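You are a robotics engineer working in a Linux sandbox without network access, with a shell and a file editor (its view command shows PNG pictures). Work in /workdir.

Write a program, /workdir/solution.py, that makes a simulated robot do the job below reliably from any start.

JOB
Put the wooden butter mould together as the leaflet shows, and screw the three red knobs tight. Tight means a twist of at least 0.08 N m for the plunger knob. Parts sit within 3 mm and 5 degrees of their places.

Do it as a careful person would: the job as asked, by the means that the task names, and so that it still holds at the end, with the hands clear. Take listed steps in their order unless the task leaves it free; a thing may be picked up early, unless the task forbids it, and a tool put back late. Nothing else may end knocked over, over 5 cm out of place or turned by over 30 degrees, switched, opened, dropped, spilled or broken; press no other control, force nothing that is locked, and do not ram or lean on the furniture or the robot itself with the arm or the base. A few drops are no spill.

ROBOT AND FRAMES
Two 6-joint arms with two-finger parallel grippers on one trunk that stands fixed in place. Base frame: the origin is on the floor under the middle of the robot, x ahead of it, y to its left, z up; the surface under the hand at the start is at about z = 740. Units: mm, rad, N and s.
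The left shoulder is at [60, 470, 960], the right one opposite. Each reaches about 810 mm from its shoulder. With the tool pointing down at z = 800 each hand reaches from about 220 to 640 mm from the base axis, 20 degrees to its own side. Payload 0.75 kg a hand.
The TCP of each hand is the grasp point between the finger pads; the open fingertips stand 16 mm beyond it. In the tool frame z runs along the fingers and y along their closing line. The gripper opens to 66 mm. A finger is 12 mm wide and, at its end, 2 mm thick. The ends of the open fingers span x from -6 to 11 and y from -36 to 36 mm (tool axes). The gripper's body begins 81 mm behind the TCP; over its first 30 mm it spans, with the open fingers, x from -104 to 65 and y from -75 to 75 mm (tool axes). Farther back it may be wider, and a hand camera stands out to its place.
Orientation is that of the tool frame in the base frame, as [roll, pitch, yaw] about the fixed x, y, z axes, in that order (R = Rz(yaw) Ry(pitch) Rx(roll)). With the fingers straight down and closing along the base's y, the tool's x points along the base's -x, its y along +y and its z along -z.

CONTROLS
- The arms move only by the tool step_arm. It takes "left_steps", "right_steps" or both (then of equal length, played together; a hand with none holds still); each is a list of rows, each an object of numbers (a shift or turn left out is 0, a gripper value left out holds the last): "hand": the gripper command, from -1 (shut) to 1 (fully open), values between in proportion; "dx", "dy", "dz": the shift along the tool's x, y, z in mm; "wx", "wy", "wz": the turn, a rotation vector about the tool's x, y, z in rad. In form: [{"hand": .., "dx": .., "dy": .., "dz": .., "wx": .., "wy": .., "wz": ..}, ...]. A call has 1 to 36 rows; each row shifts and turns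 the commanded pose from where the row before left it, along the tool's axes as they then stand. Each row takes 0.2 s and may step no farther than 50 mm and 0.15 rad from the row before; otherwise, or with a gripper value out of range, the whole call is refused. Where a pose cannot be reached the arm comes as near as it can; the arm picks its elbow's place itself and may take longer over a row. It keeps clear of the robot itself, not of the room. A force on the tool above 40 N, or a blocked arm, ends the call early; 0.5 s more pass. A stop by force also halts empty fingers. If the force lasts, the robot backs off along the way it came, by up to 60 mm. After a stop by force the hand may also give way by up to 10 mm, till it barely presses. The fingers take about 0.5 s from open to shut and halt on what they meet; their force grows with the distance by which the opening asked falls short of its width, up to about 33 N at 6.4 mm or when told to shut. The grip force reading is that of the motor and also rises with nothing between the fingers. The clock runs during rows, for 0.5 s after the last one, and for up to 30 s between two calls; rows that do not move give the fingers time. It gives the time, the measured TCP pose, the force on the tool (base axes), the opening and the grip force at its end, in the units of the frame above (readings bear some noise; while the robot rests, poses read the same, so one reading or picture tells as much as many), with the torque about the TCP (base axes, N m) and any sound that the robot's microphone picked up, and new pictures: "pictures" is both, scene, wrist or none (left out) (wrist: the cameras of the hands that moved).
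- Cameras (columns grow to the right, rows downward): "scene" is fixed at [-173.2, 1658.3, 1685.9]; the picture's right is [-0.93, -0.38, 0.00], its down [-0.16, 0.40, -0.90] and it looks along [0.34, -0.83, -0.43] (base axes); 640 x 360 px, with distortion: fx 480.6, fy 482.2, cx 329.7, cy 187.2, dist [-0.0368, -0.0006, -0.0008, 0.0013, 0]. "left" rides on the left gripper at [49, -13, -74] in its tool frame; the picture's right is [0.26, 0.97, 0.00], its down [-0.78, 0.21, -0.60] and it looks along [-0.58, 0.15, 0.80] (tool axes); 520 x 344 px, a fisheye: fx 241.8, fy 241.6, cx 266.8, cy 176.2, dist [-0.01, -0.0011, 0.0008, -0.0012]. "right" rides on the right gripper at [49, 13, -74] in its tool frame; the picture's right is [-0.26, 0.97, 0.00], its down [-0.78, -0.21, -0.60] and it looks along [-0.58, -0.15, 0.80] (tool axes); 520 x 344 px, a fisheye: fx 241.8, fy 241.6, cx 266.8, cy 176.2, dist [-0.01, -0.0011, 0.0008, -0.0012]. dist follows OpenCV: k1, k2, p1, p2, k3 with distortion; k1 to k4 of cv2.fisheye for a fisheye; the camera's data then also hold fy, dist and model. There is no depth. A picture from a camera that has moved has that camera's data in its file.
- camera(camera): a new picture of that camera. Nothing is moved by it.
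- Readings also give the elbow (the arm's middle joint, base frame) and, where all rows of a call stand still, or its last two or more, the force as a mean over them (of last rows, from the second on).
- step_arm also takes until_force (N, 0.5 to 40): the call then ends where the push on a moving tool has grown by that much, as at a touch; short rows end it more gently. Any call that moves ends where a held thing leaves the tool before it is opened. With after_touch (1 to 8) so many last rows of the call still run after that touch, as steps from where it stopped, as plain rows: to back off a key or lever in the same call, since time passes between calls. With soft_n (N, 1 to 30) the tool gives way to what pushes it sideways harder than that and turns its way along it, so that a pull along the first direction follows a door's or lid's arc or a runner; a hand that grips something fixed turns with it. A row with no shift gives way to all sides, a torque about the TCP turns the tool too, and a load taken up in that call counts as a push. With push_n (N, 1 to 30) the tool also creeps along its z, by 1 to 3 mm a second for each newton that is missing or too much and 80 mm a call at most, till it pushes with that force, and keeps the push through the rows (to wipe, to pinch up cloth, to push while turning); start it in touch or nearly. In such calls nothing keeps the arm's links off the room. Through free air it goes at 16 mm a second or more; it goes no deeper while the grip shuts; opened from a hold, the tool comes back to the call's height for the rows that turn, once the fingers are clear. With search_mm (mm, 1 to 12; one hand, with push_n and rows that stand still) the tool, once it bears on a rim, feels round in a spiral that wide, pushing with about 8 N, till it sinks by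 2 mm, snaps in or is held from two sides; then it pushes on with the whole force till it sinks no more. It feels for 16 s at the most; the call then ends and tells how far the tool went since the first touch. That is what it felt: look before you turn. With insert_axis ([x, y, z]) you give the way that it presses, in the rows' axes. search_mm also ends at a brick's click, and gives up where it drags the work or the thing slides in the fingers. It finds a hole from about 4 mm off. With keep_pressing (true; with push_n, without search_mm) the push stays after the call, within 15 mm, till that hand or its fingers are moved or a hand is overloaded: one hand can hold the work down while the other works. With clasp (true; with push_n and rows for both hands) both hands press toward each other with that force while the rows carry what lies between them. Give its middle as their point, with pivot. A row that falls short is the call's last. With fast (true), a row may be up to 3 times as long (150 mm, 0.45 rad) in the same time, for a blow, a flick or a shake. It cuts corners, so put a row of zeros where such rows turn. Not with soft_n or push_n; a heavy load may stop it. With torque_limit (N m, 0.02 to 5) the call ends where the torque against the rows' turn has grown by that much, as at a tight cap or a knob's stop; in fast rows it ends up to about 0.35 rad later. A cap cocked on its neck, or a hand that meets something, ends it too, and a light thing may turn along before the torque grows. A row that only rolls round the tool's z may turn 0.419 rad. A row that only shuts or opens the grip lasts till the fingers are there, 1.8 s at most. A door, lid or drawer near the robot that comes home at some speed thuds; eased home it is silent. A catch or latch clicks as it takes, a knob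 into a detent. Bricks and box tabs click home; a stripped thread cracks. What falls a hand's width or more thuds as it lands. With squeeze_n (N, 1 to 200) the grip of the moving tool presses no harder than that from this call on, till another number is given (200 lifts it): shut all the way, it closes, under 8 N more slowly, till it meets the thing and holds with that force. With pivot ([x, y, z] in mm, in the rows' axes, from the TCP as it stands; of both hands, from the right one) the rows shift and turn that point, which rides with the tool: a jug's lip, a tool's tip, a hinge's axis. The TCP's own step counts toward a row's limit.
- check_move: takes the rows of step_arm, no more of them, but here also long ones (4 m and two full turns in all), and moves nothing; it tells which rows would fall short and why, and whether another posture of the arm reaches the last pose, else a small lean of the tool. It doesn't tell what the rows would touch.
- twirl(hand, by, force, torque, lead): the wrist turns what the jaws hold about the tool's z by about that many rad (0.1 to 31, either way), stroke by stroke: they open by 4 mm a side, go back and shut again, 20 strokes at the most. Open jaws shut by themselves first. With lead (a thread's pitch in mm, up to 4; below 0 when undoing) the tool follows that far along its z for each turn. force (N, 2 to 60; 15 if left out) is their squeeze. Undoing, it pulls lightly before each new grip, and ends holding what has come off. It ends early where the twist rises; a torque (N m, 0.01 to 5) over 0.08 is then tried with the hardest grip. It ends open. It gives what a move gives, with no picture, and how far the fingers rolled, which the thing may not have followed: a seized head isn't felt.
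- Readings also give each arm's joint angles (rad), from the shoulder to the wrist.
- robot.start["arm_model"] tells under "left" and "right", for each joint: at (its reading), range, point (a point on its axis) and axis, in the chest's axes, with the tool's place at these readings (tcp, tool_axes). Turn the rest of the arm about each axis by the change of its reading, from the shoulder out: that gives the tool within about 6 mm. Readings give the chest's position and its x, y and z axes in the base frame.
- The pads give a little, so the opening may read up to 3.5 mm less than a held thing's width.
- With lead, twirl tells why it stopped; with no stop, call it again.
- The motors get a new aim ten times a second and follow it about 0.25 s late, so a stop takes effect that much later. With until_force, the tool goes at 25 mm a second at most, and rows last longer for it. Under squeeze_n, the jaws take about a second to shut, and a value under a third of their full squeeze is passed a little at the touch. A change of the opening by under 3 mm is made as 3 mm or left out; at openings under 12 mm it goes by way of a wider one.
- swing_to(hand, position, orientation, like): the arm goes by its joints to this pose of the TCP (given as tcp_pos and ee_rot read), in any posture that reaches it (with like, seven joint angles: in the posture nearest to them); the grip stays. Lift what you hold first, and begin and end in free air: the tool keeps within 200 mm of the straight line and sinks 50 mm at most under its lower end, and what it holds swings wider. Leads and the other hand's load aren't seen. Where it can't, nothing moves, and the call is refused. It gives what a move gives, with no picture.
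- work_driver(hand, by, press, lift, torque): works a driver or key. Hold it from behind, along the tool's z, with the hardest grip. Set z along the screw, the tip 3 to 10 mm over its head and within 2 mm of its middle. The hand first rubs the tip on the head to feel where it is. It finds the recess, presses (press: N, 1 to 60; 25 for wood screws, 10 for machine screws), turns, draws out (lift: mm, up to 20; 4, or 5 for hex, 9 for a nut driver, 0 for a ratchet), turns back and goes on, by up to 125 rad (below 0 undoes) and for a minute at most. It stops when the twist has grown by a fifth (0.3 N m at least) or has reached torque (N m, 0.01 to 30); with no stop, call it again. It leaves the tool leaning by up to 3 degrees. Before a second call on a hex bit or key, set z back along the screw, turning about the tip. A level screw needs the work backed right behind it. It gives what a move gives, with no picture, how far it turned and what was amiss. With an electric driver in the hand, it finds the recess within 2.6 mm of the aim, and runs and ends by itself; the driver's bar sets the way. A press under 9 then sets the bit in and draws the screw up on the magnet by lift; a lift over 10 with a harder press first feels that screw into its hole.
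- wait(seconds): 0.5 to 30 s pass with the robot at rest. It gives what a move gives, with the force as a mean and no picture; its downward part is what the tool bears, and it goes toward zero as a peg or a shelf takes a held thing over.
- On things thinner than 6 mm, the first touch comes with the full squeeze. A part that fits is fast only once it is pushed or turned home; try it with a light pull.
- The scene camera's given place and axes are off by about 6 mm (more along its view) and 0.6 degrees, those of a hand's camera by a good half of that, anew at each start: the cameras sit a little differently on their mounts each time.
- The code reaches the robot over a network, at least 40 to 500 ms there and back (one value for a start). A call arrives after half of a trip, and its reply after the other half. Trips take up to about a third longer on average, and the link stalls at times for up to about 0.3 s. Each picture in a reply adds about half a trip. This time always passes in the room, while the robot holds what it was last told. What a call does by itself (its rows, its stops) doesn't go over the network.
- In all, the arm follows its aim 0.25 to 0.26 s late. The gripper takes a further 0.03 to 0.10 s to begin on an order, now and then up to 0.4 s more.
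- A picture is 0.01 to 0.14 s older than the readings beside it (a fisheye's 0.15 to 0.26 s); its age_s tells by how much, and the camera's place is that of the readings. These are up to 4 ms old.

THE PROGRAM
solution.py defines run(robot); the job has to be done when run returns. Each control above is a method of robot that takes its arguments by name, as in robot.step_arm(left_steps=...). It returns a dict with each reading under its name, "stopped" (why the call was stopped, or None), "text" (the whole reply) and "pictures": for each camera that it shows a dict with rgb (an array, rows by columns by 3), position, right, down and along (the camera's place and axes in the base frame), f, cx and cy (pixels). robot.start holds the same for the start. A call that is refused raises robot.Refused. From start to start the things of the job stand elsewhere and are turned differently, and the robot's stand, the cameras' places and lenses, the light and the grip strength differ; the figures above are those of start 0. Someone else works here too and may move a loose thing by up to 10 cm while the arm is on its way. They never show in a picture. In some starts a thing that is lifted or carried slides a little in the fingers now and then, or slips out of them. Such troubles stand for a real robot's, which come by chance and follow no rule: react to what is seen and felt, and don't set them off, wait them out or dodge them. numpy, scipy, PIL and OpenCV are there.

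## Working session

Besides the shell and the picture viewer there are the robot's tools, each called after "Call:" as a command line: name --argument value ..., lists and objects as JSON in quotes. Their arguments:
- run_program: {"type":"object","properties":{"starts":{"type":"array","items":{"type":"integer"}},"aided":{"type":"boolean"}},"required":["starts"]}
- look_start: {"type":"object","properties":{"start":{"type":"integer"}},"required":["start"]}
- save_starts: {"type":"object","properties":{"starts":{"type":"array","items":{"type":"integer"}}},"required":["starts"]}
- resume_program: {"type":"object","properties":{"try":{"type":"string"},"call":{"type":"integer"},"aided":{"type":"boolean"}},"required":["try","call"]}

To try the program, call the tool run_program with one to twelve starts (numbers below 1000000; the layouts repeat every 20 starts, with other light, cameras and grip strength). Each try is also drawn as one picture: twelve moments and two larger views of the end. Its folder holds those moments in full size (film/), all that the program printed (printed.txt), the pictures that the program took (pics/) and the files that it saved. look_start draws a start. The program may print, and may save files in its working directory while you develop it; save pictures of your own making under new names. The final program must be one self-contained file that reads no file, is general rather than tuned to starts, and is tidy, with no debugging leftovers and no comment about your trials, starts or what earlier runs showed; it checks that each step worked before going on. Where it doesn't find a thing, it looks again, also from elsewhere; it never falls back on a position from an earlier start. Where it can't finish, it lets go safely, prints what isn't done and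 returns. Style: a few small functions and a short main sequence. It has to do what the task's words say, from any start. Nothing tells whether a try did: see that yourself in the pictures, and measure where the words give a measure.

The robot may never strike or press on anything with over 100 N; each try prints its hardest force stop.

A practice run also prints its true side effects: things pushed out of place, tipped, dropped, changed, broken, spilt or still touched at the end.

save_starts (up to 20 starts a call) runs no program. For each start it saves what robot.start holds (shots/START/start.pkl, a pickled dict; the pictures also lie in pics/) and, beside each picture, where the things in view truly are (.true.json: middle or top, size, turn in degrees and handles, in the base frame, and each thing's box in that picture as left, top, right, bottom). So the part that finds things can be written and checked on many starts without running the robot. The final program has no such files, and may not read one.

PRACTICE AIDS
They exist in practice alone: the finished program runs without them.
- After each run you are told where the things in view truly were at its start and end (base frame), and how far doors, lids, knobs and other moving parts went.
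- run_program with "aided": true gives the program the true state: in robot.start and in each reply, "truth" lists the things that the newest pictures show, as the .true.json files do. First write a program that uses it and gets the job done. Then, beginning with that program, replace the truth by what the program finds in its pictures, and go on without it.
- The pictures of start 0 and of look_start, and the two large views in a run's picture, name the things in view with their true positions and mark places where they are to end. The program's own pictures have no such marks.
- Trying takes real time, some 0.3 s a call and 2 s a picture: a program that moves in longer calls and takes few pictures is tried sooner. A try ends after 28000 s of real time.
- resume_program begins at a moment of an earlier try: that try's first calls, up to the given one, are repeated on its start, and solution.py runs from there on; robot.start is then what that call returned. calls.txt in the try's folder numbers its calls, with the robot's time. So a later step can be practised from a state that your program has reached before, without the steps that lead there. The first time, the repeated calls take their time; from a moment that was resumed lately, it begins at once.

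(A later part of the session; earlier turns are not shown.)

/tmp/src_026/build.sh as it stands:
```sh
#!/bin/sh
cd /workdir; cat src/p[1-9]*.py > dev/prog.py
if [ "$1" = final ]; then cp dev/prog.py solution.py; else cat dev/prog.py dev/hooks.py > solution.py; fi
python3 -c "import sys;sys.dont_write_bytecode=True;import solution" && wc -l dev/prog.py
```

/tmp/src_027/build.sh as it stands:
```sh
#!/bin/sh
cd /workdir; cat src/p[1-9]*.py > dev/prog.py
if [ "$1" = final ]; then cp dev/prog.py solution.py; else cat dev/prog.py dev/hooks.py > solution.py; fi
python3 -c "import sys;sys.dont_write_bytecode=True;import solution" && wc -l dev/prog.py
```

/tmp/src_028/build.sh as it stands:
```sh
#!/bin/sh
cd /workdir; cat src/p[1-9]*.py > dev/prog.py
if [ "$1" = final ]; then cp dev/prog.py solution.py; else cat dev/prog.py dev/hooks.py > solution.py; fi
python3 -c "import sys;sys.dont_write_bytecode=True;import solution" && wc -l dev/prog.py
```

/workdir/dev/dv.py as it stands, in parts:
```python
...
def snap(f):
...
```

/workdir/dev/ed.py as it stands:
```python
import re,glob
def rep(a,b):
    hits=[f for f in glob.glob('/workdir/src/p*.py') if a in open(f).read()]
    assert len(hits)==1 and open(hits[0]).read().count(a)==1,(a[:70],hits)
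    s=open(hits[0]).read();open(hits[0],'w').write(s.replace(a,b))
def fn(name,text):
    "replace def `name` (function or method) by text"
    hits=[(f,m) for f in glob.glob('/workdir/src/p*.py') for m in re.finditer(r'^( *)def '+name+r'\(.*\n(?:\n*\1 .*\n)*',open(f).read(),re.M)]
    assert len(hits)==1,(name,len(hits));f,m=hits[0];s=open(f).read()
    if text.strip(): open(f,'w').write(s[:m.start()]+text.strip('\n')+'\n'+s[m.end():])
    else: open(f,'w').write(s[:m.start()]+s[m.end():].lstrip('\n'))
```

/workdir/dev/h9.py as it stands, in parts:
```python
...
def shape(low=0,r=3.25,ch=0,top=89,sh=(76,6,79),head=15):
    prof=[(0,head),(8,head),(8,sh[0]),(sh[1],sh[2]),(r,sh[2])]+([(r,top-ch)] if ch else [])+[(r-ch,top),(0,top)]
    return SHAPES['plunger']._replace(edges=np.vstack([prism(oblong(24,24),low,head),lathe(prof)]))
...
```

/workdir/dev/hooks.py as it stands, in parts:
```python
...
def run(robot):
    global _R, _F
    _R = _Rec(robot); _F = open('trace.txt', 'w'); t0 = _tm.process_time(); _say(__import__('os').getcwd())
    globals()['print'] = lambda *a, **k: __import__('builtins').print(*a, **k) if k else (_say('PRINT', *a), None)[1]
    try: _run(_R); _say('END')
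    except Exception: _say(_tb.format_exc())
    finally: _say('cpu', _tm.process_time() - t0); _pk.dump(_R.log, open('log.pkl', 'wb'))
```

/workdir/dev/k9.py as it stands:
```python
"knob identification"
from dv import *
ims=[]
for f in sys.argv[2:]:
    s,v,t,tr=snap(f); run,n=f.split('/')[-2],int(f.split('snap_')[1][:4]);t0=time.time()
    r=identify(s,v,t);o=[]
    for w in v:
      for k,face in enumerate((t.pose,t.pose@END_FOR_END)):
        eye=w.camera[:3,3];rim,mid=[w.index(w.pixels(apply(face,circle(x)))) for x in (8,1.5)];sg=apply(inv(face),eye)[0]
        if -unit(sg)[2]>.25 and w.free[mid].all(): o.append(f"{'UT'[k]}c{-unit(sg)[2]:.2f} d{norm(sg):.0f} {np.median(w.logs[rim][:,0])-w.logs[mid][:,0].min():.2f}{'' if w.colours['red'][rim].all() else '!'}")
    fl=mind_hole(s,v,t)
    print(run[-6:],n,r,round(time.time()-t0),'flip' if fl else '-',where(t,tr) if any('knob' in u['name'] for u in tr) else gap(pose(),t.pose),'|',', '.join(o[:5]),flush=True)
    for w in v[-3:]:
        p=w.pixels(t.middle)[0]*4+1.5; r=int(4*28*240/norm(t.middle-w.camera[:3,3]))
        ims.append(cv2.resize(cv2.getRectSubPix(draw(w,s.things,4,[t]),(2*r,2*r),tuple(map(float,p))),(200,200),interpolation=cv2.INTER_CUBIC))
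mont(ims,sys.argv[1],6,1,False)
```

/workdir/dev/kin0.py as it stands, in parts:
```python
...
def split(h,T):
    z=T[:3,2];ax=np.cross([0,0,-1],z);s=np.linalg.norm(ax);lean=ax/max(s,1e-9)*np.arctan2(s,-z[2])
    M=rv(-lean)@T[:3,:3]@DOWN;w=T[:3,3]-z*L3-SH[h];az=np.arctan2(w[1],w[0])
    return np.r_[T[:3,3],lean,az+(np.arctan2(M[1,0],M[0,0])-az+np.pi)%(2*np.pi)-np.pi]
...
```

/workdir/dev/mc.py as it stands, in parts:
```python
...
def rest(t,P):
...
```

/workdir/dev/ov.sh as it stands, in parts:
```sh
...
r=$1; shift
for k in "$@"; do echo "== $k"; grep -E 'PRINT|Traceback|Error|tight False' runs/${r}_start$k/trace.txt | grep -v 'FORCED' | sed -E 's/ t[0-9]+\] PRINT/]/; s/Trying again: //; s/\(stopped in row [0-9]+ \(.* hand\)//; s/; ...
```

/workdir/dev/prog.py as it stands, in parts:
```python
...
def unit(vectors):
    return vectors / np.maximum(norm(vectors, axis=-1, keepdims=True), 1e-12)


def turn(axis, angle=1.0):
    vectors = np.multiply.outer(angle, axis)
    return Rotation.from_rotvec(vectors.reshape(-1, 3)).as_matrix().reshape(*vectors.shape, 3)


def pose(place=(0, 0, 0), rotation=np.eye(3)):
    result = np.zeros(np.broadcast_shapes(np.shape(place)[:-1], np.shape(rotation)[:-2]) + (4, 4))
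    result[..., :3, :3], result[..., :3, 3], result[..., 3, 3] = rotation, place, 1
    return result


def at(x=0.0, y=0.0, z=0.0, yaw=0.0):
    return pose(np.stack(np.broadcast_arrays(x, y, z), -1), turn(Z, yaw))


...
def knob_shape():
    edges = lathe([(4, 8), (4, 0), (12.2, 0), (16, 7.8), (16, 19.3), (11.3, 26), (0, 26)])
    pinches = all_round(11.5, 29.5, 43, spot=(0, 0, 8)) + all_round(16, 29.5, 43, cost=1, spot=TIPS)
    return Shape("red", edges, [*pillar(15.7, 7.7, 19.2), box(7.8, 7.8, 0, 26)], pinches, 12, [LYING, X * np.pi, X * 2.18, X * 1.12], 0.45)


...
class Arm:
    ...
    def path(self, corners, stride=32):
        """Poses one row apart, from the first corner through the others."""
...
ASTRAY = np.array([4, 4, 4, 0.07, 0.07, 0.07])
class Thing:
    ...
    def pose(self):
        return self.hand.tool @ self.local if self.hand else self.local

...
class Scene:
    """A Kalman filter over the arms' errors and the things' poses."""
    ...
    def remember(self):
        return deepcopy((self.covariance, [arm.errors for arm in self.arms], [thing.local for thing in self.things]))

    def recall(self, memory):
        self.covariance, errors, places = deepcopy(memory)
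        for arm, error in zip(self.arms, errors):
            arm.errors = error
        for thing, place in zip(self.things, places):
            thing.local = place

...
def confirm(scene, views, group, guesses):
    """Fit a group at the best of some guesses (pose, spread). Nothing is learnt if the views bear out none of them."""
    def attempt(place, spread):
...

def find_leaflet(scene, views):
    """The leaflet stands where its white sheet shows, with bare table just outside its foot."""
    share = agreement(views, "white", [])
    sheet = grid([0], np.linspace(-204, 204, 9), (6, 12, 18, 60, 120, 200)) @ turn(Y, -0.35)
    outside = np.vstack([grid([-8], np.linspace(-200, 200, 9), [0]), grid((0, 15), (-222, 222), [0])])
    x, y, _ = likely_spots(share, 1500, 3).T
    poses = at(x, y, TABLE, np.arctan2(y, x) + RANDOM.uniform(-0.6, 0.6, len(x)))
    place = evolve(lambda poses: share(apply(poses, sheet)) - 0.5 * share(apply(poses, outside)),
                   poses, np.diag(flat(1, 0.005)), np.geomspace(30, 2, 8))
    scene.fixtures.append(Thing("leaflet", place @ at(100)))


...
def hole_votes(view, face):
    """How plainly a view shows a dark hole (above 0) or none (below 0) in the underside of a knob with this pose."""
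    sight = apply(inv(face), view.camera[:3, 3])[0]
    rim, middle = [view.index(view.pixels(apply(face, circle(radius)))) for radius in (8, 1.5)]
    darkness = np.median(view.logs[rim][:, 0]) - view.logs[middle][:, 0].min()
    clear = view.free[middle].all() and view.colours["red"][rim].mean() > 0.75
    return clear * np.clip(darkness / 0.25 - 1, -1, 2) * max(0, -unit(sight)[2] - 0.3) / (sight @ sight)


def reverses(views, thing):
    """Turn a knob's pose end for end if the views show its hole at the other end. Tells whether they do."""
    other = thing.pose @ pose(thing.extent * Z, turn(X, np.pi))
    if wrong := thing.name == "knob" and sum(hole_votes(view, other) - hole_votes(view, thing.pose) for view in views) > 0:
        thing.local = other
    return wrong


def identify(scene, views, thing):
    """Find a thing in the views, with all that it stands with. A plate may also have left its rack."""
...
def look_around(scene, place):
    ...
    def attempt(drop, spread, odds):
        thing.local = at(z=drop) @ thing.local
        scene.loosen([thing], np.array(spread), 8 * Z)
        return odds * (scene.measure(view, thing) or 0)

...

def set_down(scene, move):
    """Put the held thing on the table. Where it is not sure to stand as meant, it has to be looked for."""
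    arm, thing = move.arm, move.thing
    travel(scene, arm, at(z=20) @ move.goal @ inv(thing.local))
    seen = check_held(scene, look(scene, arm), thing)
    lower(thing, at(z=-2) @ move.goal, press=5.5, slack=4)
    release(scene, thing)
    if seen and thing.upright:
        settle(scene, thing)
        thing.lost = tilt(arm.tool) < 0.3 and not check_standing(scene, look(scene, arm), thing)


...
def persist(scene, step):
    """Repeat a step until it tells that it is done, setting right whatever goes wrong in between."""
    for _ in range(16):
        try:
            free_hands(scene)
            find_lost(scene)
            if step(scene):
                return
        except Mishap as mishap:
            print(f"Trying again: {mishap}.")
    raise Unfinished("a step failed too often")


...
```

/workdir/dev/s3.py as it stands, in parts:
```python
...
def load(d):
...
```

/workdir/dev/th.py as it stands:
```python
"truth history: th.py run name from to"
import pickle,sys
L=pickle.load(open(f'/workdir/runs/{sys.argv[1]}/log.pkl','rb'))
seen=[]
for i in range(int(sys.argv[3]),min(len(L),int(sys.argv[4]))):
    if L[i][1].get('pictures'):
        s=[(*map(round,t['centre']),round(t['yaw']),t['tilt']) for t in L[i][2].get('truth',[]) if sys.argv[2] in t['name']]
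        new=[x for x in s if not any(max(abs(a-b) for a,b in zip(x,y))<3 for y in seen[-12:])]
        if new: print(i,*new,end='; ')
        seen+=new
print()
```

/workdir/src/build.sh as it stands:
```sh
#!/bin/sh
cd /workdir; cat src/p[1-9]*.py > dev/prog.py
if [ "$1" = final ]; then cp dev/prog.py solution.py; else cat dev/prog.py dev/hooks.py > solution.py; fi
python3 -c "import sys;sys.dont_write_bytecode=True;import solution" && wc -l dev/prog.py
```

Call:
run_program --starts '[1901,1904,1910,1915]' --aided true

```text
start 1901: the program ran to its end; ended at 2052 s after 1189 calls; force stops 0; side effects: none; picture: runs/029_start1901/film.png
truly, at the start (base frame, mm): mould base middle [404.0, 88.0, 751.0], turned -24.0 degrees; mould side middle [425.0, 371.0, 776.0], turned -117.0 degrees; mould side middle [462.0, 352.0, 776.0], turned -117.0 degrees; mould divider middle [457.0, -169.0, 772.0], turned -89.0 degrees; mould divider middle [501.0, -169.0, 772.0], turned -89.0 degrees; mould end middle [545.0, -168.0, 788.0], turned -89.0 degrees; mould end middle [589.0, -168.0, 788.0], turned -89.0 degrees; butter plunger middle [691.0, 351.0, 785.0], turned 68.0 degrees; butter plunger middle [722.0, 510.0, 785.0], turned 131.0 degrees; butter plunger middle [652.0, 225.0, 785.0], turned -8.0 degrees; mould yoke middle [631.0, 36.0, 746.0], turned -73.0 degrees; plunger knob middle [358.0, -231.0, 753.0], turned 153.0 degrees; plunger knob middle [636.0, -361.0, 753.0], turned 78.0 degrees; plunger knob middle [717.0, -157.0, 753.0], turned 147.0 degrees; short draining rack middle [523.0, -168.0, 750.0], turned -89.0 degrees
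truly, at the end (base frame, mm): mould base middle [332.0, -21.0, 751.0], turned -1.0 degrees; mould side middle [425.0, 371.0, 776.0], turned -117.0 degrees; mould side middle [462.0, 352.0, 776.0], turned -117.0 degrees; mould divider middle [457.0, -169.0, 772.0], turned -89.0 degrees; mould divider middle [501.0, -169.0, 772.0], turned -89.0 degrees; mould end middle [545.0, -168.0, 788.0], turned -89.0 degrees; mould end middle [589.0, -168.0, 788.0], turned -89.0 degrees; butter plunger middle [691.0, 351.0, 785.0], turned 68.0 degrees; butter plunger middle [722.0, 510.0, 785.0], turned 131.0 degrees; butter plunger middle [652.0, 225.0, 785.0], turned -8.0 degrees; mould yoke middle [631.0, 36.0, 746.0], turned -73.0 degrees; plunger knob middle [330.0, -121.0, 753.0], turned -53.0 degrees; plunger knob middle [319.0, -233.0, 753.0], turned 58.0 degrees; plunger knob middle [717.0, -157.0, 753.0], turned 147.0 degrees; long draining rack middle [444.0, 361.0, 750.0], turned -117.0 degrees

start 1904: the program ran to its end; ended at 2404 s after 1234 calls; force stops 0; side effects: none; picture: runs/029_start1904/film.png
truly, at the start (base frame, mm): mould base middle [404.0, 17.0, 751.0], turned -15.0 degrees; mould side middle [450.0, 398.0, 776.0], turned -90.0 degrees; mould side middle [492.0, 398.0, 776.0], turned -90.0 degrees; mould divider middle [329.0, -217.0, 772.0], turned -86.0 degrees; mould divider middle [373.0, -214.0, 772.0], turned -86.0 degrees; mould end middle [417.0, -211.0, 788.0], turned -86.0 degrees; mould end middle [461.0, -208.0, 788.0], turned -86.0 degrees; butter plunger middle [595.0, 565.0, 785.0], turned -72.0 degrees; butter plunger middle [645.0, -24.0, 785.0], turned -17.0 degrees; butter plunger middle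 [760.0, 431.0, 785.0], turned 135.0 degrees; mould yoke middle [480.0, 206.0, 746.0], turned 10.0 degrees; plunger knob middle [552.0, -355.0, 753.0], turned -15.0 degrees; plunger knob middle [656.0, -321.0, 753.0], turned 113.0 degrees; plunger knob middle [565.0, -161.0, 753.0], turned 39.0 degrees; short draining rack middle [395.0, -212.0, 750.0], turned -86.0 degrees
truly, at the end (base frame, mm): mould base middle [354.0, -25.0, 751.0], turned -16.0 degrees; mould side middle [450.0, 398.0, 776.0], turned -90.0 degrees; mould side middle [492.0, 398.0, 776.0], turned -90.0 degrees; mould divider middle [329.0, -217.0, 772.0], turned -86.0 degrees; mould divider middle [373.0, -214.0, 772.0], turned -86.0 degrees; mould end middle [417.0, -211.0, 788.0], turned -86.0 degrees; mould end middle [460.0, -208.0, 788.0], turned -86.0 degrees; butter plunger middle [595.0, 565.0, 785.0], turned -72.0 degrees; butter plunger middle [760.0, 431.0, 785.0], turned 135.0 degrees; mould yoke middle [480.0, 206.0, 746.0], turned 10.0 degrees; plunger knob middle [567.0, -472.0, 753.0], turned 74.0 degrees; plunger knob middle [536.0, -432.0, 755.0], turned 6.0 degrees; plunger knob middle [594.0, -383.0, 753.0], turned -126.0 degrees; long draining rack middle [471.0, 398.0, 750.0], turned -90.0 degrees; short draining rack middle [395.0, -212.0, 750.0], turned -86.0 degrees

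start 1910: the program ran to its end; ended at 1667 s after 964 calls; force stops 0; side effects: none; picture: runs/029_start1910/film.png
truly, at the start (base frame, mm): mould base middle [445.0, -33.0, 751.0], turned 94.0 degrees; mould side middle [501.0, 281.0, 776.0], turned -94.0 degrees; mould side middle [543.0, 278.0, 776.0], turned -94.0 degrees; mould divider middle [462.0, -322.0, 772.0], turned -102.0 degrees; mould divider middle [505.0, -331.0, 772.0], turned -102.0 degrees; mould end middle [548.0, -340.0, 788.0], turned -102.0 degrees; mould end middle [591.0, -350.0, 788.0], turned -102.0 degrees; butter plunger middle [685.0, 105.0, 785.0], turned -72.0 degrees; butter plunger middle [377.0, 200.0, 785.0], turned -142.0 degrees; butter plunger middle [731.0, 375.0, 785.0], turned -111.0 degrees; mould yoke middle [596.0, -88.0, 746.0], turned 70.0 degrees; plunger knob middle [395.0, -288.0, 753.0], turned 96.0 degrees; long draining rack middle [522.0, 280.0, 750.0], turned -94.0 degrees; toy gear middle [460.0, -1083.0, 752.0], turned 46.0 degrees
truly, at the end (base frame, mm): mould base middle [321.0, -32.0, 751.0], turned 94.0 degrees; mould side middle [501.0, 281.0, 776.0], turned -94.0 degrees; mould side middle [543.0, 278.0, 776.0], turned -94.0 degrees; mould divider middle [462.0, -322.0, 772.0], turned -102.0 degrees; mould divider middle [505.0, -331.0, 772.0], turned -102.0 degrees; mould end middle [548.0, -340.0, 788.0], turned -102.0 degrees; mould end middle [591.0, -350.0, 788.0], turned -102.0 degrees; butter plunger middle [685.0, 105.0, 785.0], turned -72.0 degrees; butter plunger middle [377.0, 200.0, 785.0], turned -142.0 degrees; butter plunger middle [731.0, 375.0, 785.0], turned -111.0 degrees; mould yoke middle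 [596.0, -88.0, 746.0], turned 70.0 degrees; plunger knob middle [385.0, -234.0, 753.0], turned -143.0 degrees; plunger knob middle [420.0, -474.0, 753.0], turned 27.0 degrees; plunger knob middle [587.0, -485.0, 753.0], turned 49.0 degrees; short draining rack middle [527.0, -336.0, 750.0], turned -102.0 degrees; long draining rack middle [522.0, 280.0, 750.0], turned -94.0 degrees

start 1915: the program ran to its end; ended at 1490 s after 931 calls; force stops 0; side effects: none; picture: runs/029_start1915/film.png
truly, at the start (base frame, mm): mould base middle [511.0, 38.0, 751.0], turned -90.0 degrees; mould side middle [367.0, 383.0, 776.0], turned -114.0 degrees; mould side middle [405.0, 366.0, 776.0], turned -114.0 degrees; mould divider middle [537.0, -226.0, 772.0], turned -79.0 degrees; mould divider middle [580.0, -218.0, 772.0], turned -79.0 degrees; mould end middle [623.0, -209.0, 788.0], turned -79.0 degrees; mould end middle [667.0, -201.0, 788.0], turned -79.0 degrees; butter plunger middle [595.0, 415.0, 785.0], turned 85.0 degrees; butter plunger middle [682.0, 371.0, 785.0], turned -40.0 degrees; butter plunger middle [331.0, 36.0, 785.0], turned -30.0 degrees; mould yoke middle [663.0, 82.0, 746.0], turned -98.0 degrees; plunger knob middle [394.0, -146.0, 753.0], turned -13.0 degrees; plunger knob middle [423.0, -229.0, 753.0], turned 97.0 degrees; plunger knob middle [364.0, -333.0, 753.0], turned -72.0 degrees; short draining rack middle [602.0, -214.0, 750.0], turned -79.0 degrees; long draining rack middle [386.0, 375.0, 750.0], turned -114.0 degrees
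truly, at the end (base frame, mm): mould base middle [280.0, -11.0, 751.0], turned -91.0 degrees; mould side middle [367.0, 383.0, 776.0], turned -114.0 degrees; mould side middle [405.0, 366.0, 776.0], turned -114.0 degrees; mould divider middle [537.0, -226.0, 772.0], turned -79.0 degrees; mould divider middle [580.0, -218.0, 772.0], turned -79.0 degrees; mould end middle [623.0, -209.0, 788.0], turned -79.0 degrees; mould end middle [667.0, -201.0, 788.0], turned -79.0 degrees; butter plunger middle [595.0, 415.0, 785.0], turned 85.0 degrees; butter plunger middle [682.0, 371.0, 785.0], turned -40.0 degrees; butter plunger middle [499.0, 269.0, 785.0], turned 0.0 degrees; mould yoke middle [663.0, 82.0, 746.0], turned -98.0 degrees; plunger knob middle [391.0, -145.0, 753.0], turned -10.0 degrees; plunger knob middle [407.0, -189.0, 753.0], turned -156.0 degrees; plunger knob middle [336.0, -184.0, 753.0], turned -109.0 degrees; long draining rack middle [386.0, 375.0, 750.0], turned -114.0 degrees
```

```bash
cd /workdir; for k in 1901 1904 1910 1915; do echo "== $k"; grep -E 'PRINT|Traceback|Error' runs/029_start$k/trace.txt | sed -E 's/ t[0-9]+\] PRINT/]/; s/Trying again: //; s/\(stopped in row [0-9]+ \(.* hand\)//; s/; the commanded.*//; s/Not done.*//; s/FORCED //' | cut -c1-80 | tr '\n' ' '; echo; python3 dev/th.py 029_start$k knob 60 2000 | cut -c1-1500; done
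```

```text
== 1901
[171] DROP 87. [350] RECOVERED [397] DROP 97. [424] the knob lies the other way round. [476] RECOVERED [476] IMPASSE [495] IMPASSE [513] IMPASSE [532] IMPASSE [574] DROP 61. [595] RECOVERED [616] DROP 97. [773] RECOVERED [773] IMPASSE [792] IMPASSE [811] IMPASSE [830] IMPASSE [873] DROP -100. [896] RECOVERED [922] DROP -100. [1057] the knob is not where it was. [1128] RECOVERED [1128] IMPASSE [1147] IMPASSE [1166] IMPASSE [1184] IMPASSE [1184] The mould is together and its knobs are tight. 
63 (358, -231, 753, 153, 0); 68 (636, -361, 753, 78, 0) (717, -157, 753, 147, 0); 180 (221, -281, 756, 87, 125); 324 (291, -213, 773, -45, 26); 338 (286, -191, 753, -47, 0); 406 (607, -423, 756, -48, 94); 450 (592, -420, 773, -76, 27); 464 (588, -422, 753, -74, 0); 583 (288, -189, 753, -55, 0); 625 (443, -342, 755, 86, 90); 767 (441, -334, 772, 144, 4); 855 (442, -331, 753, 144, 0); 882 (330, -121, 753, -53, 0); 931 (221, -316, 755, -160, 90); 959 (717, -157, 753, 147, 0); 1102 (323, -234, 775, 46, 24); 1116 (319, -233, 753, 58, 0); 
== 1904
[163] DROP -100. [291] IMPASSE [415] RECOVERED [437] DROP 75. [458] RECOVERED [480] DROP 79. [501] RECOVERED [525] DROP 85. [546] RECOVERED [552] the knob is not where it was. [594] DROP 79. [622] the knob is not where it was. [728] RECOVERED [750] DROP -103. [868] RECOVERED [892] DROP 91. [1104] RECOVERED [1128] DROP 58. [1182] RECOVERED [1209] DROP 94. [1230] RECOVERED [1230] The mould is together and its knobs are tight. 
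63 (552, -355, 753, -15, 0) (656, -321, 753, 113, 0) (565, -161, 753, 39, 0); 172 (502, -82, 756, 5, 94); 340 (554, -261, 772, -121, 91); 352 (552, -256, 755, -118, 90); 389 (555, -261, 775, -113, 23); 403 (563, -262, 753, -110, 0); 446 (502, -227, 757, -1, 54); 759 (478, -430, 753, -158, 0) (514, -294, 753, 20, 180) (596, -382, 753, -136, 0); 793 (550, -264, 778, -73, 108); 807 (555, -267, 756, -85, 94); 842 (562, -260, 774, 140, 32); 856 (565, -267, 753, 133, 0); 907 (572, -552, 753, -112, 180); 1043 (566, -484, 777, 179, 90); 1059 (566, -487, 755, -180, 90); 1096 (567, -472, 773, 74, 2); 1110 (567, -472, 753, 74, 0); 1137 (779, -465, 753, -178, 0); 1174 (593, -385, 771, -126, 0); 1188 (594, -383, 753, -126, 0); 1218 (536, -432, 755, 6, 90); 
== 1910
[157] DROP 77. [178] RECOVERED [202] DROP 65. [256] RECOVERED [280] DROP -100. [503] RECOVERED [509] the knob is not where it was. [534] the knob lies the other way round. [556] DROP 59. [628] RECOVERED [648] DROP 93. [724] RECOVERED [745] DROP 72. [800] RECOVERED [824] DROP 79. [845] RECOVERED [870] DROP 92. [891] RECOVERED [912] DROP 77. [960] RECOVERED [960] The mould is together and its knobs are tight. 
63 (420, -501, 753, -85, 0) (395, -288, 753, 96, 0); 68 (734, -384, 753, 88, 0); 166 (369, -353, 755, -41, 90); 247 (593, -477, 769, 101, 0); 262 (596, -476, 753, 101, 0); 289 (300, -138, 775, -17, 164); 327 (374, -238, 772, 92, 91); 342 (373, -239, 755, 90, 90); 378 (359, -237, 772, -15, 178); 392 (359, -236, 753, -15, 180); 425 (367, -233, 776, 92, 90); 440 (370, -240, 755, 91, 90); 477 (360, -236, 772, -82, 11); 491 (357, -235, 753, -84, 0); 565 (351, -310, 755, 117, 90); 603 (406, -476, 776, 16, 24); 616 (418, -475, 753, 14, 0); 622 (596, -476, 753, 101, 0); 663 (674, -550, 755, 23, 90); 696 (593, -468, 774, 43, 24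); 712 (587, -486, 753, 49, 0); 754 (293, -248, 755, -52, 90); 792 (360, -267, 772, 134, 0); 833 (358, -266, 753, 129, 0) (420, -474, 753, 27, 0); 921 (435, -256, 757, 173, 54); 952 (383, -234, 769, -142, 7); 
== 1915
[114] DROP 97. [252] DROP 59. [273] RECOVERED [295] DROP 74. [372] the knob lies the other way round. [404] RECOVERED [425] DROP 89. [516] the knob lies the other way round. [552] RECOVERED [577] DROP 78. [598] RECOVERED [621] DROP -100. [644] RECOVERED [666] DROP 68. [790] RECOVERED [814] DROP 65. [835] RECOVERED [860] DROP 56. [881] RECOVERED [906] DROP -100. [927] RECOVERED [927] The mould is together and its knobs are tight. 
63 (394, -146, 753, -13, 0) (423, -229, 753, 97, 0) (364, -333, 753, -72, 0); 340 (389, -289, 776, 149, 89); 354 (386, -285, 755, 150, 90); 397 (382, -301, 770, -135, 2); 410 (383, -300, 753, -134, 0); 434 (392, -143, 753, -11, 0) (457, -128, 753, -167, 180); 475 (407, -73, 775, 1, 90); 494 (410, -74, 755, 1, 90); 544 (409, -58, 773, -165, 2); 558 (409, -57, 753, -165, 0); 630 (337, -186, 753, -110, 0); 710 (448, -94, 776, 70, 88); 725 (449, -92, 755, 65, 90); 763 (435, -239, 776, -163, 25); 778 (442, -237, 753, -164, 0); 915 (407, -189, 753, -156, 0); 
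```

```bash
cd /workdir; grep -E "located knob" runs/029_start1904/trace.txt runs/029_start1910/trace.txt | python3 -c "
import sys,re,numpy as np
from scipy.spatial.transform import Rotation as R
for l in sys.stdin:
    a=np.array(l.split('[')[-1].rstrip(']\n').split(),float);u=R.from_rotvec(a[3:]/57.3).as_matrix()[:,2]
    print(l[14:18],l.split('[')[1].split()[0],(a[:3]+13*u).round(),round(np.degrees(np.arccos(min(1,u[2])))),end='; ')
"; cd dev; sed -i 's/t.pose@END_FOR_END/t.pose@pose(26*Z,turn(X,np.pi))/; s/fl=mind_hole(s,v,t)/fl=reverses(v,t)/' k9.py; ls ../runs/029_start19{04,10}/snap*id_knob* | sed 's/.*start//; s/snap_//; s/_id.*//' | tr '\n' ' '
```

```text
1904 291 [498. -88. 755.] 93; 1904 309 [498. -88. 756.] 94; 1904 364 [ 548. -264.  754.] 91; 1904 415 [ 558. -269.  753.] 0; 1904 458 [ 496. -235.  755.] 24; 1904 501 [ 525. -326.  755.] 31; 1904 546 [ 471. -437.  753.] 0; 1904 572 [ 498. -233.  756.] 64; 1904 616 [ 510. -264.  753.] 179; 1904 642 [ 573. -292.  753.] 179; 1904 693 [ 578. -379.  755.] 95; 1904 771 [ 510. -301.  753.] 179; 1904 819 [ 551. -274.  755.] 91; 1904 868 [ 560. -274.  752.] 0; 1904 1019 [ 565. -560.  754.] 179; 1904 1071 [ 560. -494.  755.] 90; 1904 1149 [ 774. -475.  753.] 0; 1904 1230 [ 530. -443.  754.] 0; 1910 178 [ 363. -359.  755.] 21; 1910 223 [ 729. -391.  752.] 0; 1910 301 [ 295. -142.  775.] 163; 1910 354 [ 369. -243.  755.] 90; 1910 404 [ 353. -240.  754.] 180; 1910 452 [ 364. -244.  755.] 90; 1910 503 [ 352. -239.  752.] 0; 1910 528 [ 363. -358.  755.] 90; 1910 577 [ 346. -313.  756.] 91; 1910 628 [ 412. -480.  753.] 0; 1910 669 [ 669. -555.  756.] 90; 1910 724 [ 581. -491.  753.] 0; 1910 766 [ 287. -252.  755.] 91; 1910 845 [ 415. -479.  753.] 0; 1910 891 [ 582. -490.  753.] 0; 1910 933 [ 432. -260.  755.] 38; 1904/0185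 1904/0291 1904/0309 1904/0364 1904/0415 1904/0458 1904/0501 1904/0546 1904/0572 1904/0616 1904/0642 1904/0693 1904/0771 1904/0819 1904/0868 1904/0913 1904/1019 1904/1071 1904/1149 1904/1230 1910/0178 1910/0223 1910/0301 1910/0354 1910/0404 1910/0452 1910/0503 1910/0528 1910/0577 1910/0628 1910/0669 1910/0724 1910/0766 1910/0845 1910/0891 1910/0933 
```

```bash
cd /workdir/dev; R=../runs; python3 k9.py m.png $R/029_start1904/snap_{0458,0501,0572,1230}_id_knob.pkl $R/029_start1910/snap_{0178,0354,0528,0933}_id_knob.pkl 2>&1 | cut -c1-200
```

```text
rt1904 458 True 9 - err [-6.41 -7.33 -0.55] tilt 65/54 yaw -94/-1.0 at [502.0, -227.0, 757.0] | Tc0.49 d208 0.03!
rt1904 501 True 8 - err [ -9.12 -12.33  -0.44] tilt 125/153 yaw -128/40.0 at [534.0, -313.0, 757.0] | 
rt1904 572 True 10 - err [-4.29 -6.31 -0.91] tilt 64/54 yaw 120/-1.0 at [502.0, -227.0, 757.0] | Tc0.50 d221 -0.02, Tc0.33 d228 -0.02
rt1904 1230 True 10 - err [-6.07 -9.52  0.69] tilt 91/90 yaw -173/6.0 at [536.0, -432.0, 755.0] | Tc0.73 d326 0.06, Tc0.53 d253 0.01
rt1910 178 True 11 - err [-5.54 -5.39 -0.31] tilt 17/90 yaw -123/-41.0 at [369.0, -353.0, 755.0] | Tc0.88 d268 -0.02, Tc0.98 d226 -0.02, Tc0.81 d226 -0.05
rt1910 354 True 11 - err [-4.37 -4.38 -0.01] tilt 90/90 yaw -89/90.0 at [373.0, -239.0, 755.0] | Tc0.30 d234 0.02!
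rt1910 528 True 11 - err [-5.65 -4.94  0.56] tilt 89/90 yaw -43/-41.0 at [369.0, -353.0, 755.0] | Uc0.30 d237 0.01!, Tc0.30 d241 0.12!
rt1910 933 True 10 - err [-3.29 -4.16 -1.23] tilt 51/54 yaw -69/173.0 at [435.0, -256.0, 757.0] | Tc0.95 d273 -0.01, Tc0.79 d233 0.00
```

View /workdir/dev/m.png

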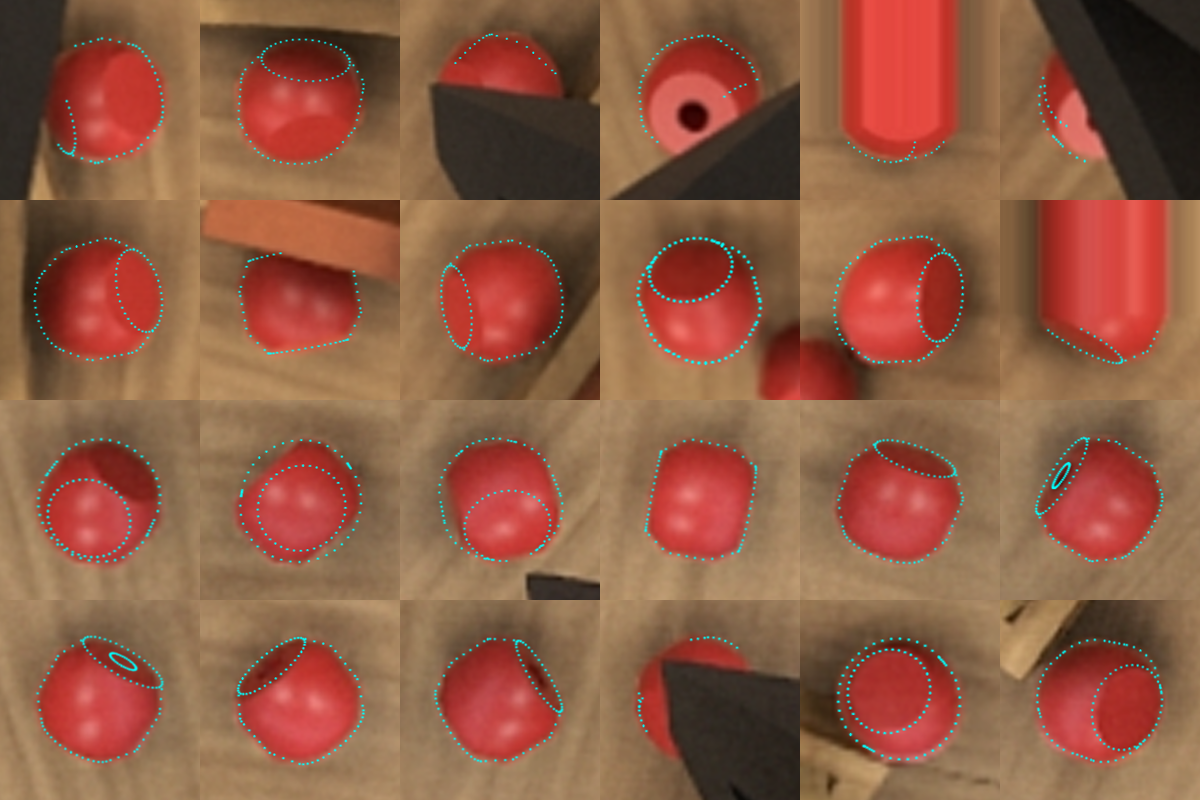

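```bash
cd /workdir/src; PYTHONPATH=../dev python3 - <<'E'
from ed import *
rep('''def find_leaflet(''','''def orient(scene, views, knob):
    """A knob looks much alike from all sides, so try all ways in which its axis may point."""
    turns = [turn(Z, 2.4 * i) @ turn(X, np.arccos(1 - i / 23)) for i in range(24)]
    places = pose(knob.middle, turns) @ at(z=-knob.extent[2] / 2)
    confirm(scene, views, [knob], [(place, ASTRAY * (1, 1, 1, 3, 3, 3)) for place in places])
    reverses(views, knob)


def find_leaflet(''')
rep('''            reverses(views, thing)
            return
''','''            if thing.name == "knob":
                orient(scene, look_around(scene, thing.pose), thing)
            return
''')
rep('''view.colours["red"][rim].mean() > 0.75''','''view.colours["red"][rim].mean() > 0.5''')
rep('''for radius in (8, 1.5)]''','''for radius in (7.5, 2)]''')
rep('''-unit(sight)[2] - 0.3)''','''-unit(sight)[2] - 0.15)''')
rep('X * 2.18, X * 1.12]','X * 2.18, X * 0.95]')
rep('''            set_down(scene, move)
            continue
''','''            set_down(scene, move)
            thing.lost = True
            continue
''')
E
./build.sh; cd ../dev; cat > k11.py <<'E'
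"knob orientation on all snapshots"
from dv import *
for f in sys.argv[1:]:
    s,v,t,tr=snap(f); run,n=f.split('/')[-2],int(f.split('snap_')[1][:4])
    if len(v)>3 or not any('knob' in u['name'] for u in tr): continue
    p=t.middle
    if not identify(s,v,t): continue
    a=t.pose[2,2];t0=time.time();orient(s,v,t)
    u=min([u for u in tr if 'knob' in u['name']],key=lambda u:norm(u['centre']-t.middle));d=lambda c:round(np.degrees(np.arccos(min(1,c))))
    print(f"{run[-4:]}:{n}({norm((p-t.middle)[:2]):.0f}) {d(a)}>{d(t.pose[2,2])}/{u['tilt']}"+('' if abs(d(t.pose[2,2])-u['tilt'])<8 else ' BAD'),end='; ',flush=True)
print(time.time()-t0)
E
R=../runs; (timeout 570 python3 k11.py $R/029_start19{04,01}/snap*id_knob.pkl > /tmp/a.txt 2>&1 & timeout 570 python3 k11.py $R/029_start19{10,15}/snap*id_knob.pkl > /tmp/b.txt 2>&1; wait); cat /tmp/a.txt /tmp/b.txt
```

```text
1766 dev/prog.py
1904:309(0) 94>96/94; 1904:364(0) 91>90/90; 1904:415(4) 0>0/0; 1904:458(95) 24>55/54; 1904:501(122) 33>83/153 BAD; 1904:546(190) 0>3/153 BAD; 1904:572(2) 55>55/54; 1904:616(32) 179>174/54 BAD; 1904:642(69) 179>175/0 BAD; 1904:693(4) 95>100/153 BAD; 1904:771(2) 180>173/180; 1904:819(6) 91>94/94; 1904:868(9) 0>12/0 BAD; 1904:1071(1) 90>89/90; 1904:1149(206) 55>126/0 BAD; 1904:1230(169) 55>91/90; 1901:350(23) 0>3/0; 1901:418(71) 89>92/94; 1901:476(7) 0>9/0 BAD; 1901:495(1) 0>2/0; 1901:513(0) 0>1/0; 1901:532(1) 0>1/0; 1901:551(0) 0>1/0; 1901:595(1) 0>14/0 BAD; 1901:792(1) 0>2/0; 1901:811(1) 0>3/0; 1901:830(1) 0>2/0; 1901:849(1) 0>108/0 BAD; 1901:896(7) 3>1/0; 1901:1077(0) 90>92/90; 1901:1128(8) 0>1/0; 1901:1147(0) 0>1/0; 1901:1166(0) 0>1/0; 1910:178(72) 91>90/90; 1910:223(1) 0>1/0; 1910:301(55) 17>162/164; 1910:354(5) 90>91/90; 1910:404(3) 180>156/180 BAD; 1910:452(2) 91>86/90; 1910:503(3) 0>0/0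; 1910:528(1) 90>90/90; 1910:577(51) 89>90/90; 1910:628(6) 0>9/0 BAD; 1910:669(110) 90>84/90; 1910:724(18) 0>1/0; 1910:766(68) 90>88/90; 1910:845(3) 0>1/0; 1910:891(3) 0>0/0; 1910:933(78) 55>54/54; 1915:273(1) 0>0/0; 1915:316(51) 179>176/170; 1915:366(3) 90>89/90; 1915:446(109) 179>176/180; 1915:506(1) 91>89/90; 1915:598(1) 0>1/0; 1915:644(6) 0>2/0; 1915:687(47) 179>176/145 BAD; 1915:737(4) 90>89/90; 1915:790(7) 0>9/0 BAD; 1915:835(2) 0>1/0; 1915:881(0) 0>1/0; 1915:927(1) 0>0/0; 6.530571460723877
```

```bash
cd /workdir/src; PYTHONPATH=../dev python3 - <<'E'
from ed import *
fn('orient','''def orient(scene, views, knob):
    """A knob looks much alike from all sides, so try all ways in which it may rest."""
    turns = [turn(Z, yaw) @ turn(rest) for rest in (0 * X, *knob.shape.rests) for yaw in np.arange(8) * np.pi / 4]
    places = pose(knob.middle, turns) @ at(z=-knob.extent[2] / 2)
    confirm(scene, views, [knob], [(knob.pose, ASTRAY)] + [(place, np.array([4, 4, 2, 0, 0, 0.3])) for place in places])
    reverses(views, knob)
''')
E
./build.sh; cd ../dev; cat > k11.py <<'E'
"knob orientation on all snapshots"
from dv import *
sc=[];bo=Scene.best_of
def spy(self,attempt,cases):
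    sc.clear(); return bo(self,lambda *c:(sc.append(attempt(*c)),sc[-1])[1],cases)
Scene.best_of=spy
LG={}
for f in sys.argv[1:]:
    s,v,t,tr=snap(f); run,n=f.split('/')[-2],int(f.split('snap_')[1][:4])
    if len(v)>3: continue
    if run not in LG: LG[run]=pickle.load(open(f'../runs/{run}/log.pkl','rb'))
    tr=[u for i in range(n-16,n+1) if LG[run][i][1].get('pictures') for u in LG[run][i][2].get('truth',[]) if 'knob' in u['name']]
    p=t.middle;c=f'/tmp/k11_{run}_{n}.pkl'
    if not os.path.exists(c): pickle.dump((identify(s,v,t),s.remember()),open(c,'wb'))
    ok,m=pickle.load(open(c,'rb'));s.recall(m);t.lost=False
    if not ok or norm((p-t.middle)[:2])>115: continue
    a=t.pose[2,2];t0=time.time();orient(s,v,t)
    u=min(tr,key=lambda u:norm(u['centre']-t.middle));d=lambda c:round(np.degrees(np.arccos(np.clip(c,-1,1))))
    print(f"{run[-2:]}:{n} {d(a)}>{d(t.pose[2,2])}/{u['tilt']} {sc[0]:.0f}{np.reshape(sc[1:],(5,-1)).max(1).round().astype(int)}"+('' if abs(d(t.pose[2,2])-u['tilt'])<8 else ' BAD'),end='; ',flush=True)
print(time.time()-t0)
E
R=../runs; (timeout 570 python3 k11.py $R/029_start19{04,01}/snap*id_knob.pkl > /tmp/a.txt 2>&1 & timeout 570 python3 k11.py $R/029_start19{10,15}/snap*id_knob.pkl > /tmp/b.txt 2>&1; wait); cat /tmp/a.txt /tmp/b.txt
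```

```text
1766 dev/prog.py
04:309 94>92/94 14[ 0 15  0  0  0]; 04:364 91>90/90 16[ 9 18  0  0 11]; 04:415 0>0/0 15[16 11 12  8 11]; 04:458 55>54/54 13[ 7  9  0  9 13]; Traceback (most recent call last):
  File "/workdir/dev/k11.py", line 18, in <module>
    u=min(tr,key=lambda u:norm(u['centre']-t.middle));d=lambda c:round(np.degrees(np.arccos(np.clip(c,-1,1))))
ValueError: min() iterable argument is empty
10:178 91>90/90 15[ 8 16  0  5  9]; 10:223 0>0/0 14[16 11  8  9 10]; 10:301 163>163/164 19[10 12  0 10 14]; 10:354 90>90/90 15[ 9 17  0  0  8]; 10:404 180>180/180 13[14 11 14  8 10]; 10:452 90>90/90 15[ 9 15  0  0  9]; 10:503 0>0/0 13[15 10  9  8 10]; 10:528 21>91/90 12[11 16  7  9 11]; 10:577 90>90/90 13[ 9 13  0  7  7]; 10:628 0>0/0 14[15 11  9  9 11]; 10:669 90>90/90 8[ 5 13  0  4  7]; 10:724 0>0/0 14[15 11  9  9 11]; 10:766 90>90/90 13[ 0 14  0  8  8]; 10:845 0>0/0 14[15 10  9  9 12]; 10:891 0>0/0 14[16 12  9  9 11]; 10:933 55>55/54 10[ 6  8  5  7 11]; 15:273 0>0/0 15[15 10  9  8 10]; Traceback (most recent call last):
  File "/workdir/dev/k11.py", line 18, in <module>
    u=min(tr,key=lambda u:norm(u['centre']-t.middle));d=lambda c:round(np.degrees(np.arccos(np.clip(c,-1,1))))
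ValueError: min() iterable argument is empty
```

```bash
cd /workdir/dev; sed -i 's/    if not ok or norm/    if not tr or not ok or norm/' k11.py; R=../runs; (timeout 570 python3 k11.py $R/029_start19{04,15}/snap*id_knob.pkl > /tmp/a.txt 2>&1 & timeout 570 python3 k11.py $R/029_start1901/snap*id_knob.pkl > /tmp/b.txt 2>&1; wait); cat /tmp/a.txt /tmp/b.txt | tr ';' '\n' | grep -c /;  cat /tmp/a.txt /tmp/b.txt | tr ';' '\n' | grep BAD
```

```text
37
```

```bash
cd /workdir; awk 'length>122{print FILENAME":"FNR": "length": "$0}' src/p*.py | cut -c1-200; python3 -m pyflakes dev/prog.py 2>&1 | head
```

```text
src/p2_shapes.py:118: 139:     return Shape("red", edges, [*pillar(15.7, 7.7, 19.2), box(7.8, 7.8, 0, 26)], pinches, 12, [LYING, X * np.pi, X * 2.18, X * 0.95], 0.45)
src/p3_arm.py:156: 123:             before, self.heading = self.heading, np.where(abs(joints - last) > 0.002, np.sign(joints - last), self.heading)
src/p4_vision.py:59: 125:         squares = [c * c * xx + 2 * c * s * xy + s * s * yy for c, s in turn(Z, np.arange(8) * np.pi / 8)[:, :2, 0].tolist()]
src/p4_vision.py:125: 126:         poses = np.concatenate([best, move(np.repeat(best, 15, 0), scale * RANDOM.normal(size=(15 * len(best), 6)) @ root.T)])
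src/p4_vision.py:166: 127:     """Pull the edges onto the picture's. Gives the step from the prior, its information, the share matched and of how much."""
src/p4_vision.py:180: 135:             step = step + np.linalg.solve(weighted @ slope + stiffness, weighted @ ((pulls * misses).sum(1) / pull) - stiffness @ step)
src/p5_scene.py:135: 127:         """Fit a thing in a view and learn from it. Gives how much bears it out: 0 if it is not there, None if out of sight."""
src/p5_scene.py:350: 123:     if wrong := thing.name == "knob" and sum(hole_votes(view, other) - hole_votes(view, thing.pose) for view in views) > 0:
src/p7_act.py:74: 125:     for distance, lean, arm in product((230, 300, 380), (0, 0.3, 0.6), sorted(scene.arms, key=lambda arm: span(arm, place))):
src/p7_act.py:77: 129:         if tool[2, 3] > TABLE + 120 and arm.leeway(tool) > 1 and clearance(apply(tool, hand_points(66)), scene.obstacles()) > 20:
src/p7_act.py:84: 130:     for arm, tool in filter(None, [viewpoint(scene, place, bearing + RANDOM.uniform(-0.15, 0.15)) for bearing in (-1.8, 0, 1.8)]):
src/p7_act.py:234: 124:     move = len(route) > 1 and plan(scene, thing, holds_on(scene, thing, False), route[1:], -0.2 * np.arange(len(route) - 1))
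src/p7_act.py:239: 132:             move.arm.creep(pose(), gap(move.arm.tool, place @ inv(thing.local)), unit(gap(last @ move.grip, place @ move.grip)[:3]))
src/p8_job.py:24: 124:             shift[axis] += (inv(base.pose) @ guide.pose @ inv(guide.place) @ seat.place - seat.place)[axis, 3] / len(guides)
src/p8_job.py:62: 125:     """Hold the part just above where it enters, and give its goal. A long one first makes a detour to see the base's end."""
src/p8_job.py:119: 125:     """Turn a knob with a light grip, stroke by stroke, while the hand keeps its place. Tells whether it came to its stop."""
src/p8_job.py:151: 124:     """Run a knob down with the hand on its axis, then tighten it with the middle of the pads. Tells whether it is tight."""
python3.13: No module named pyflakes
```

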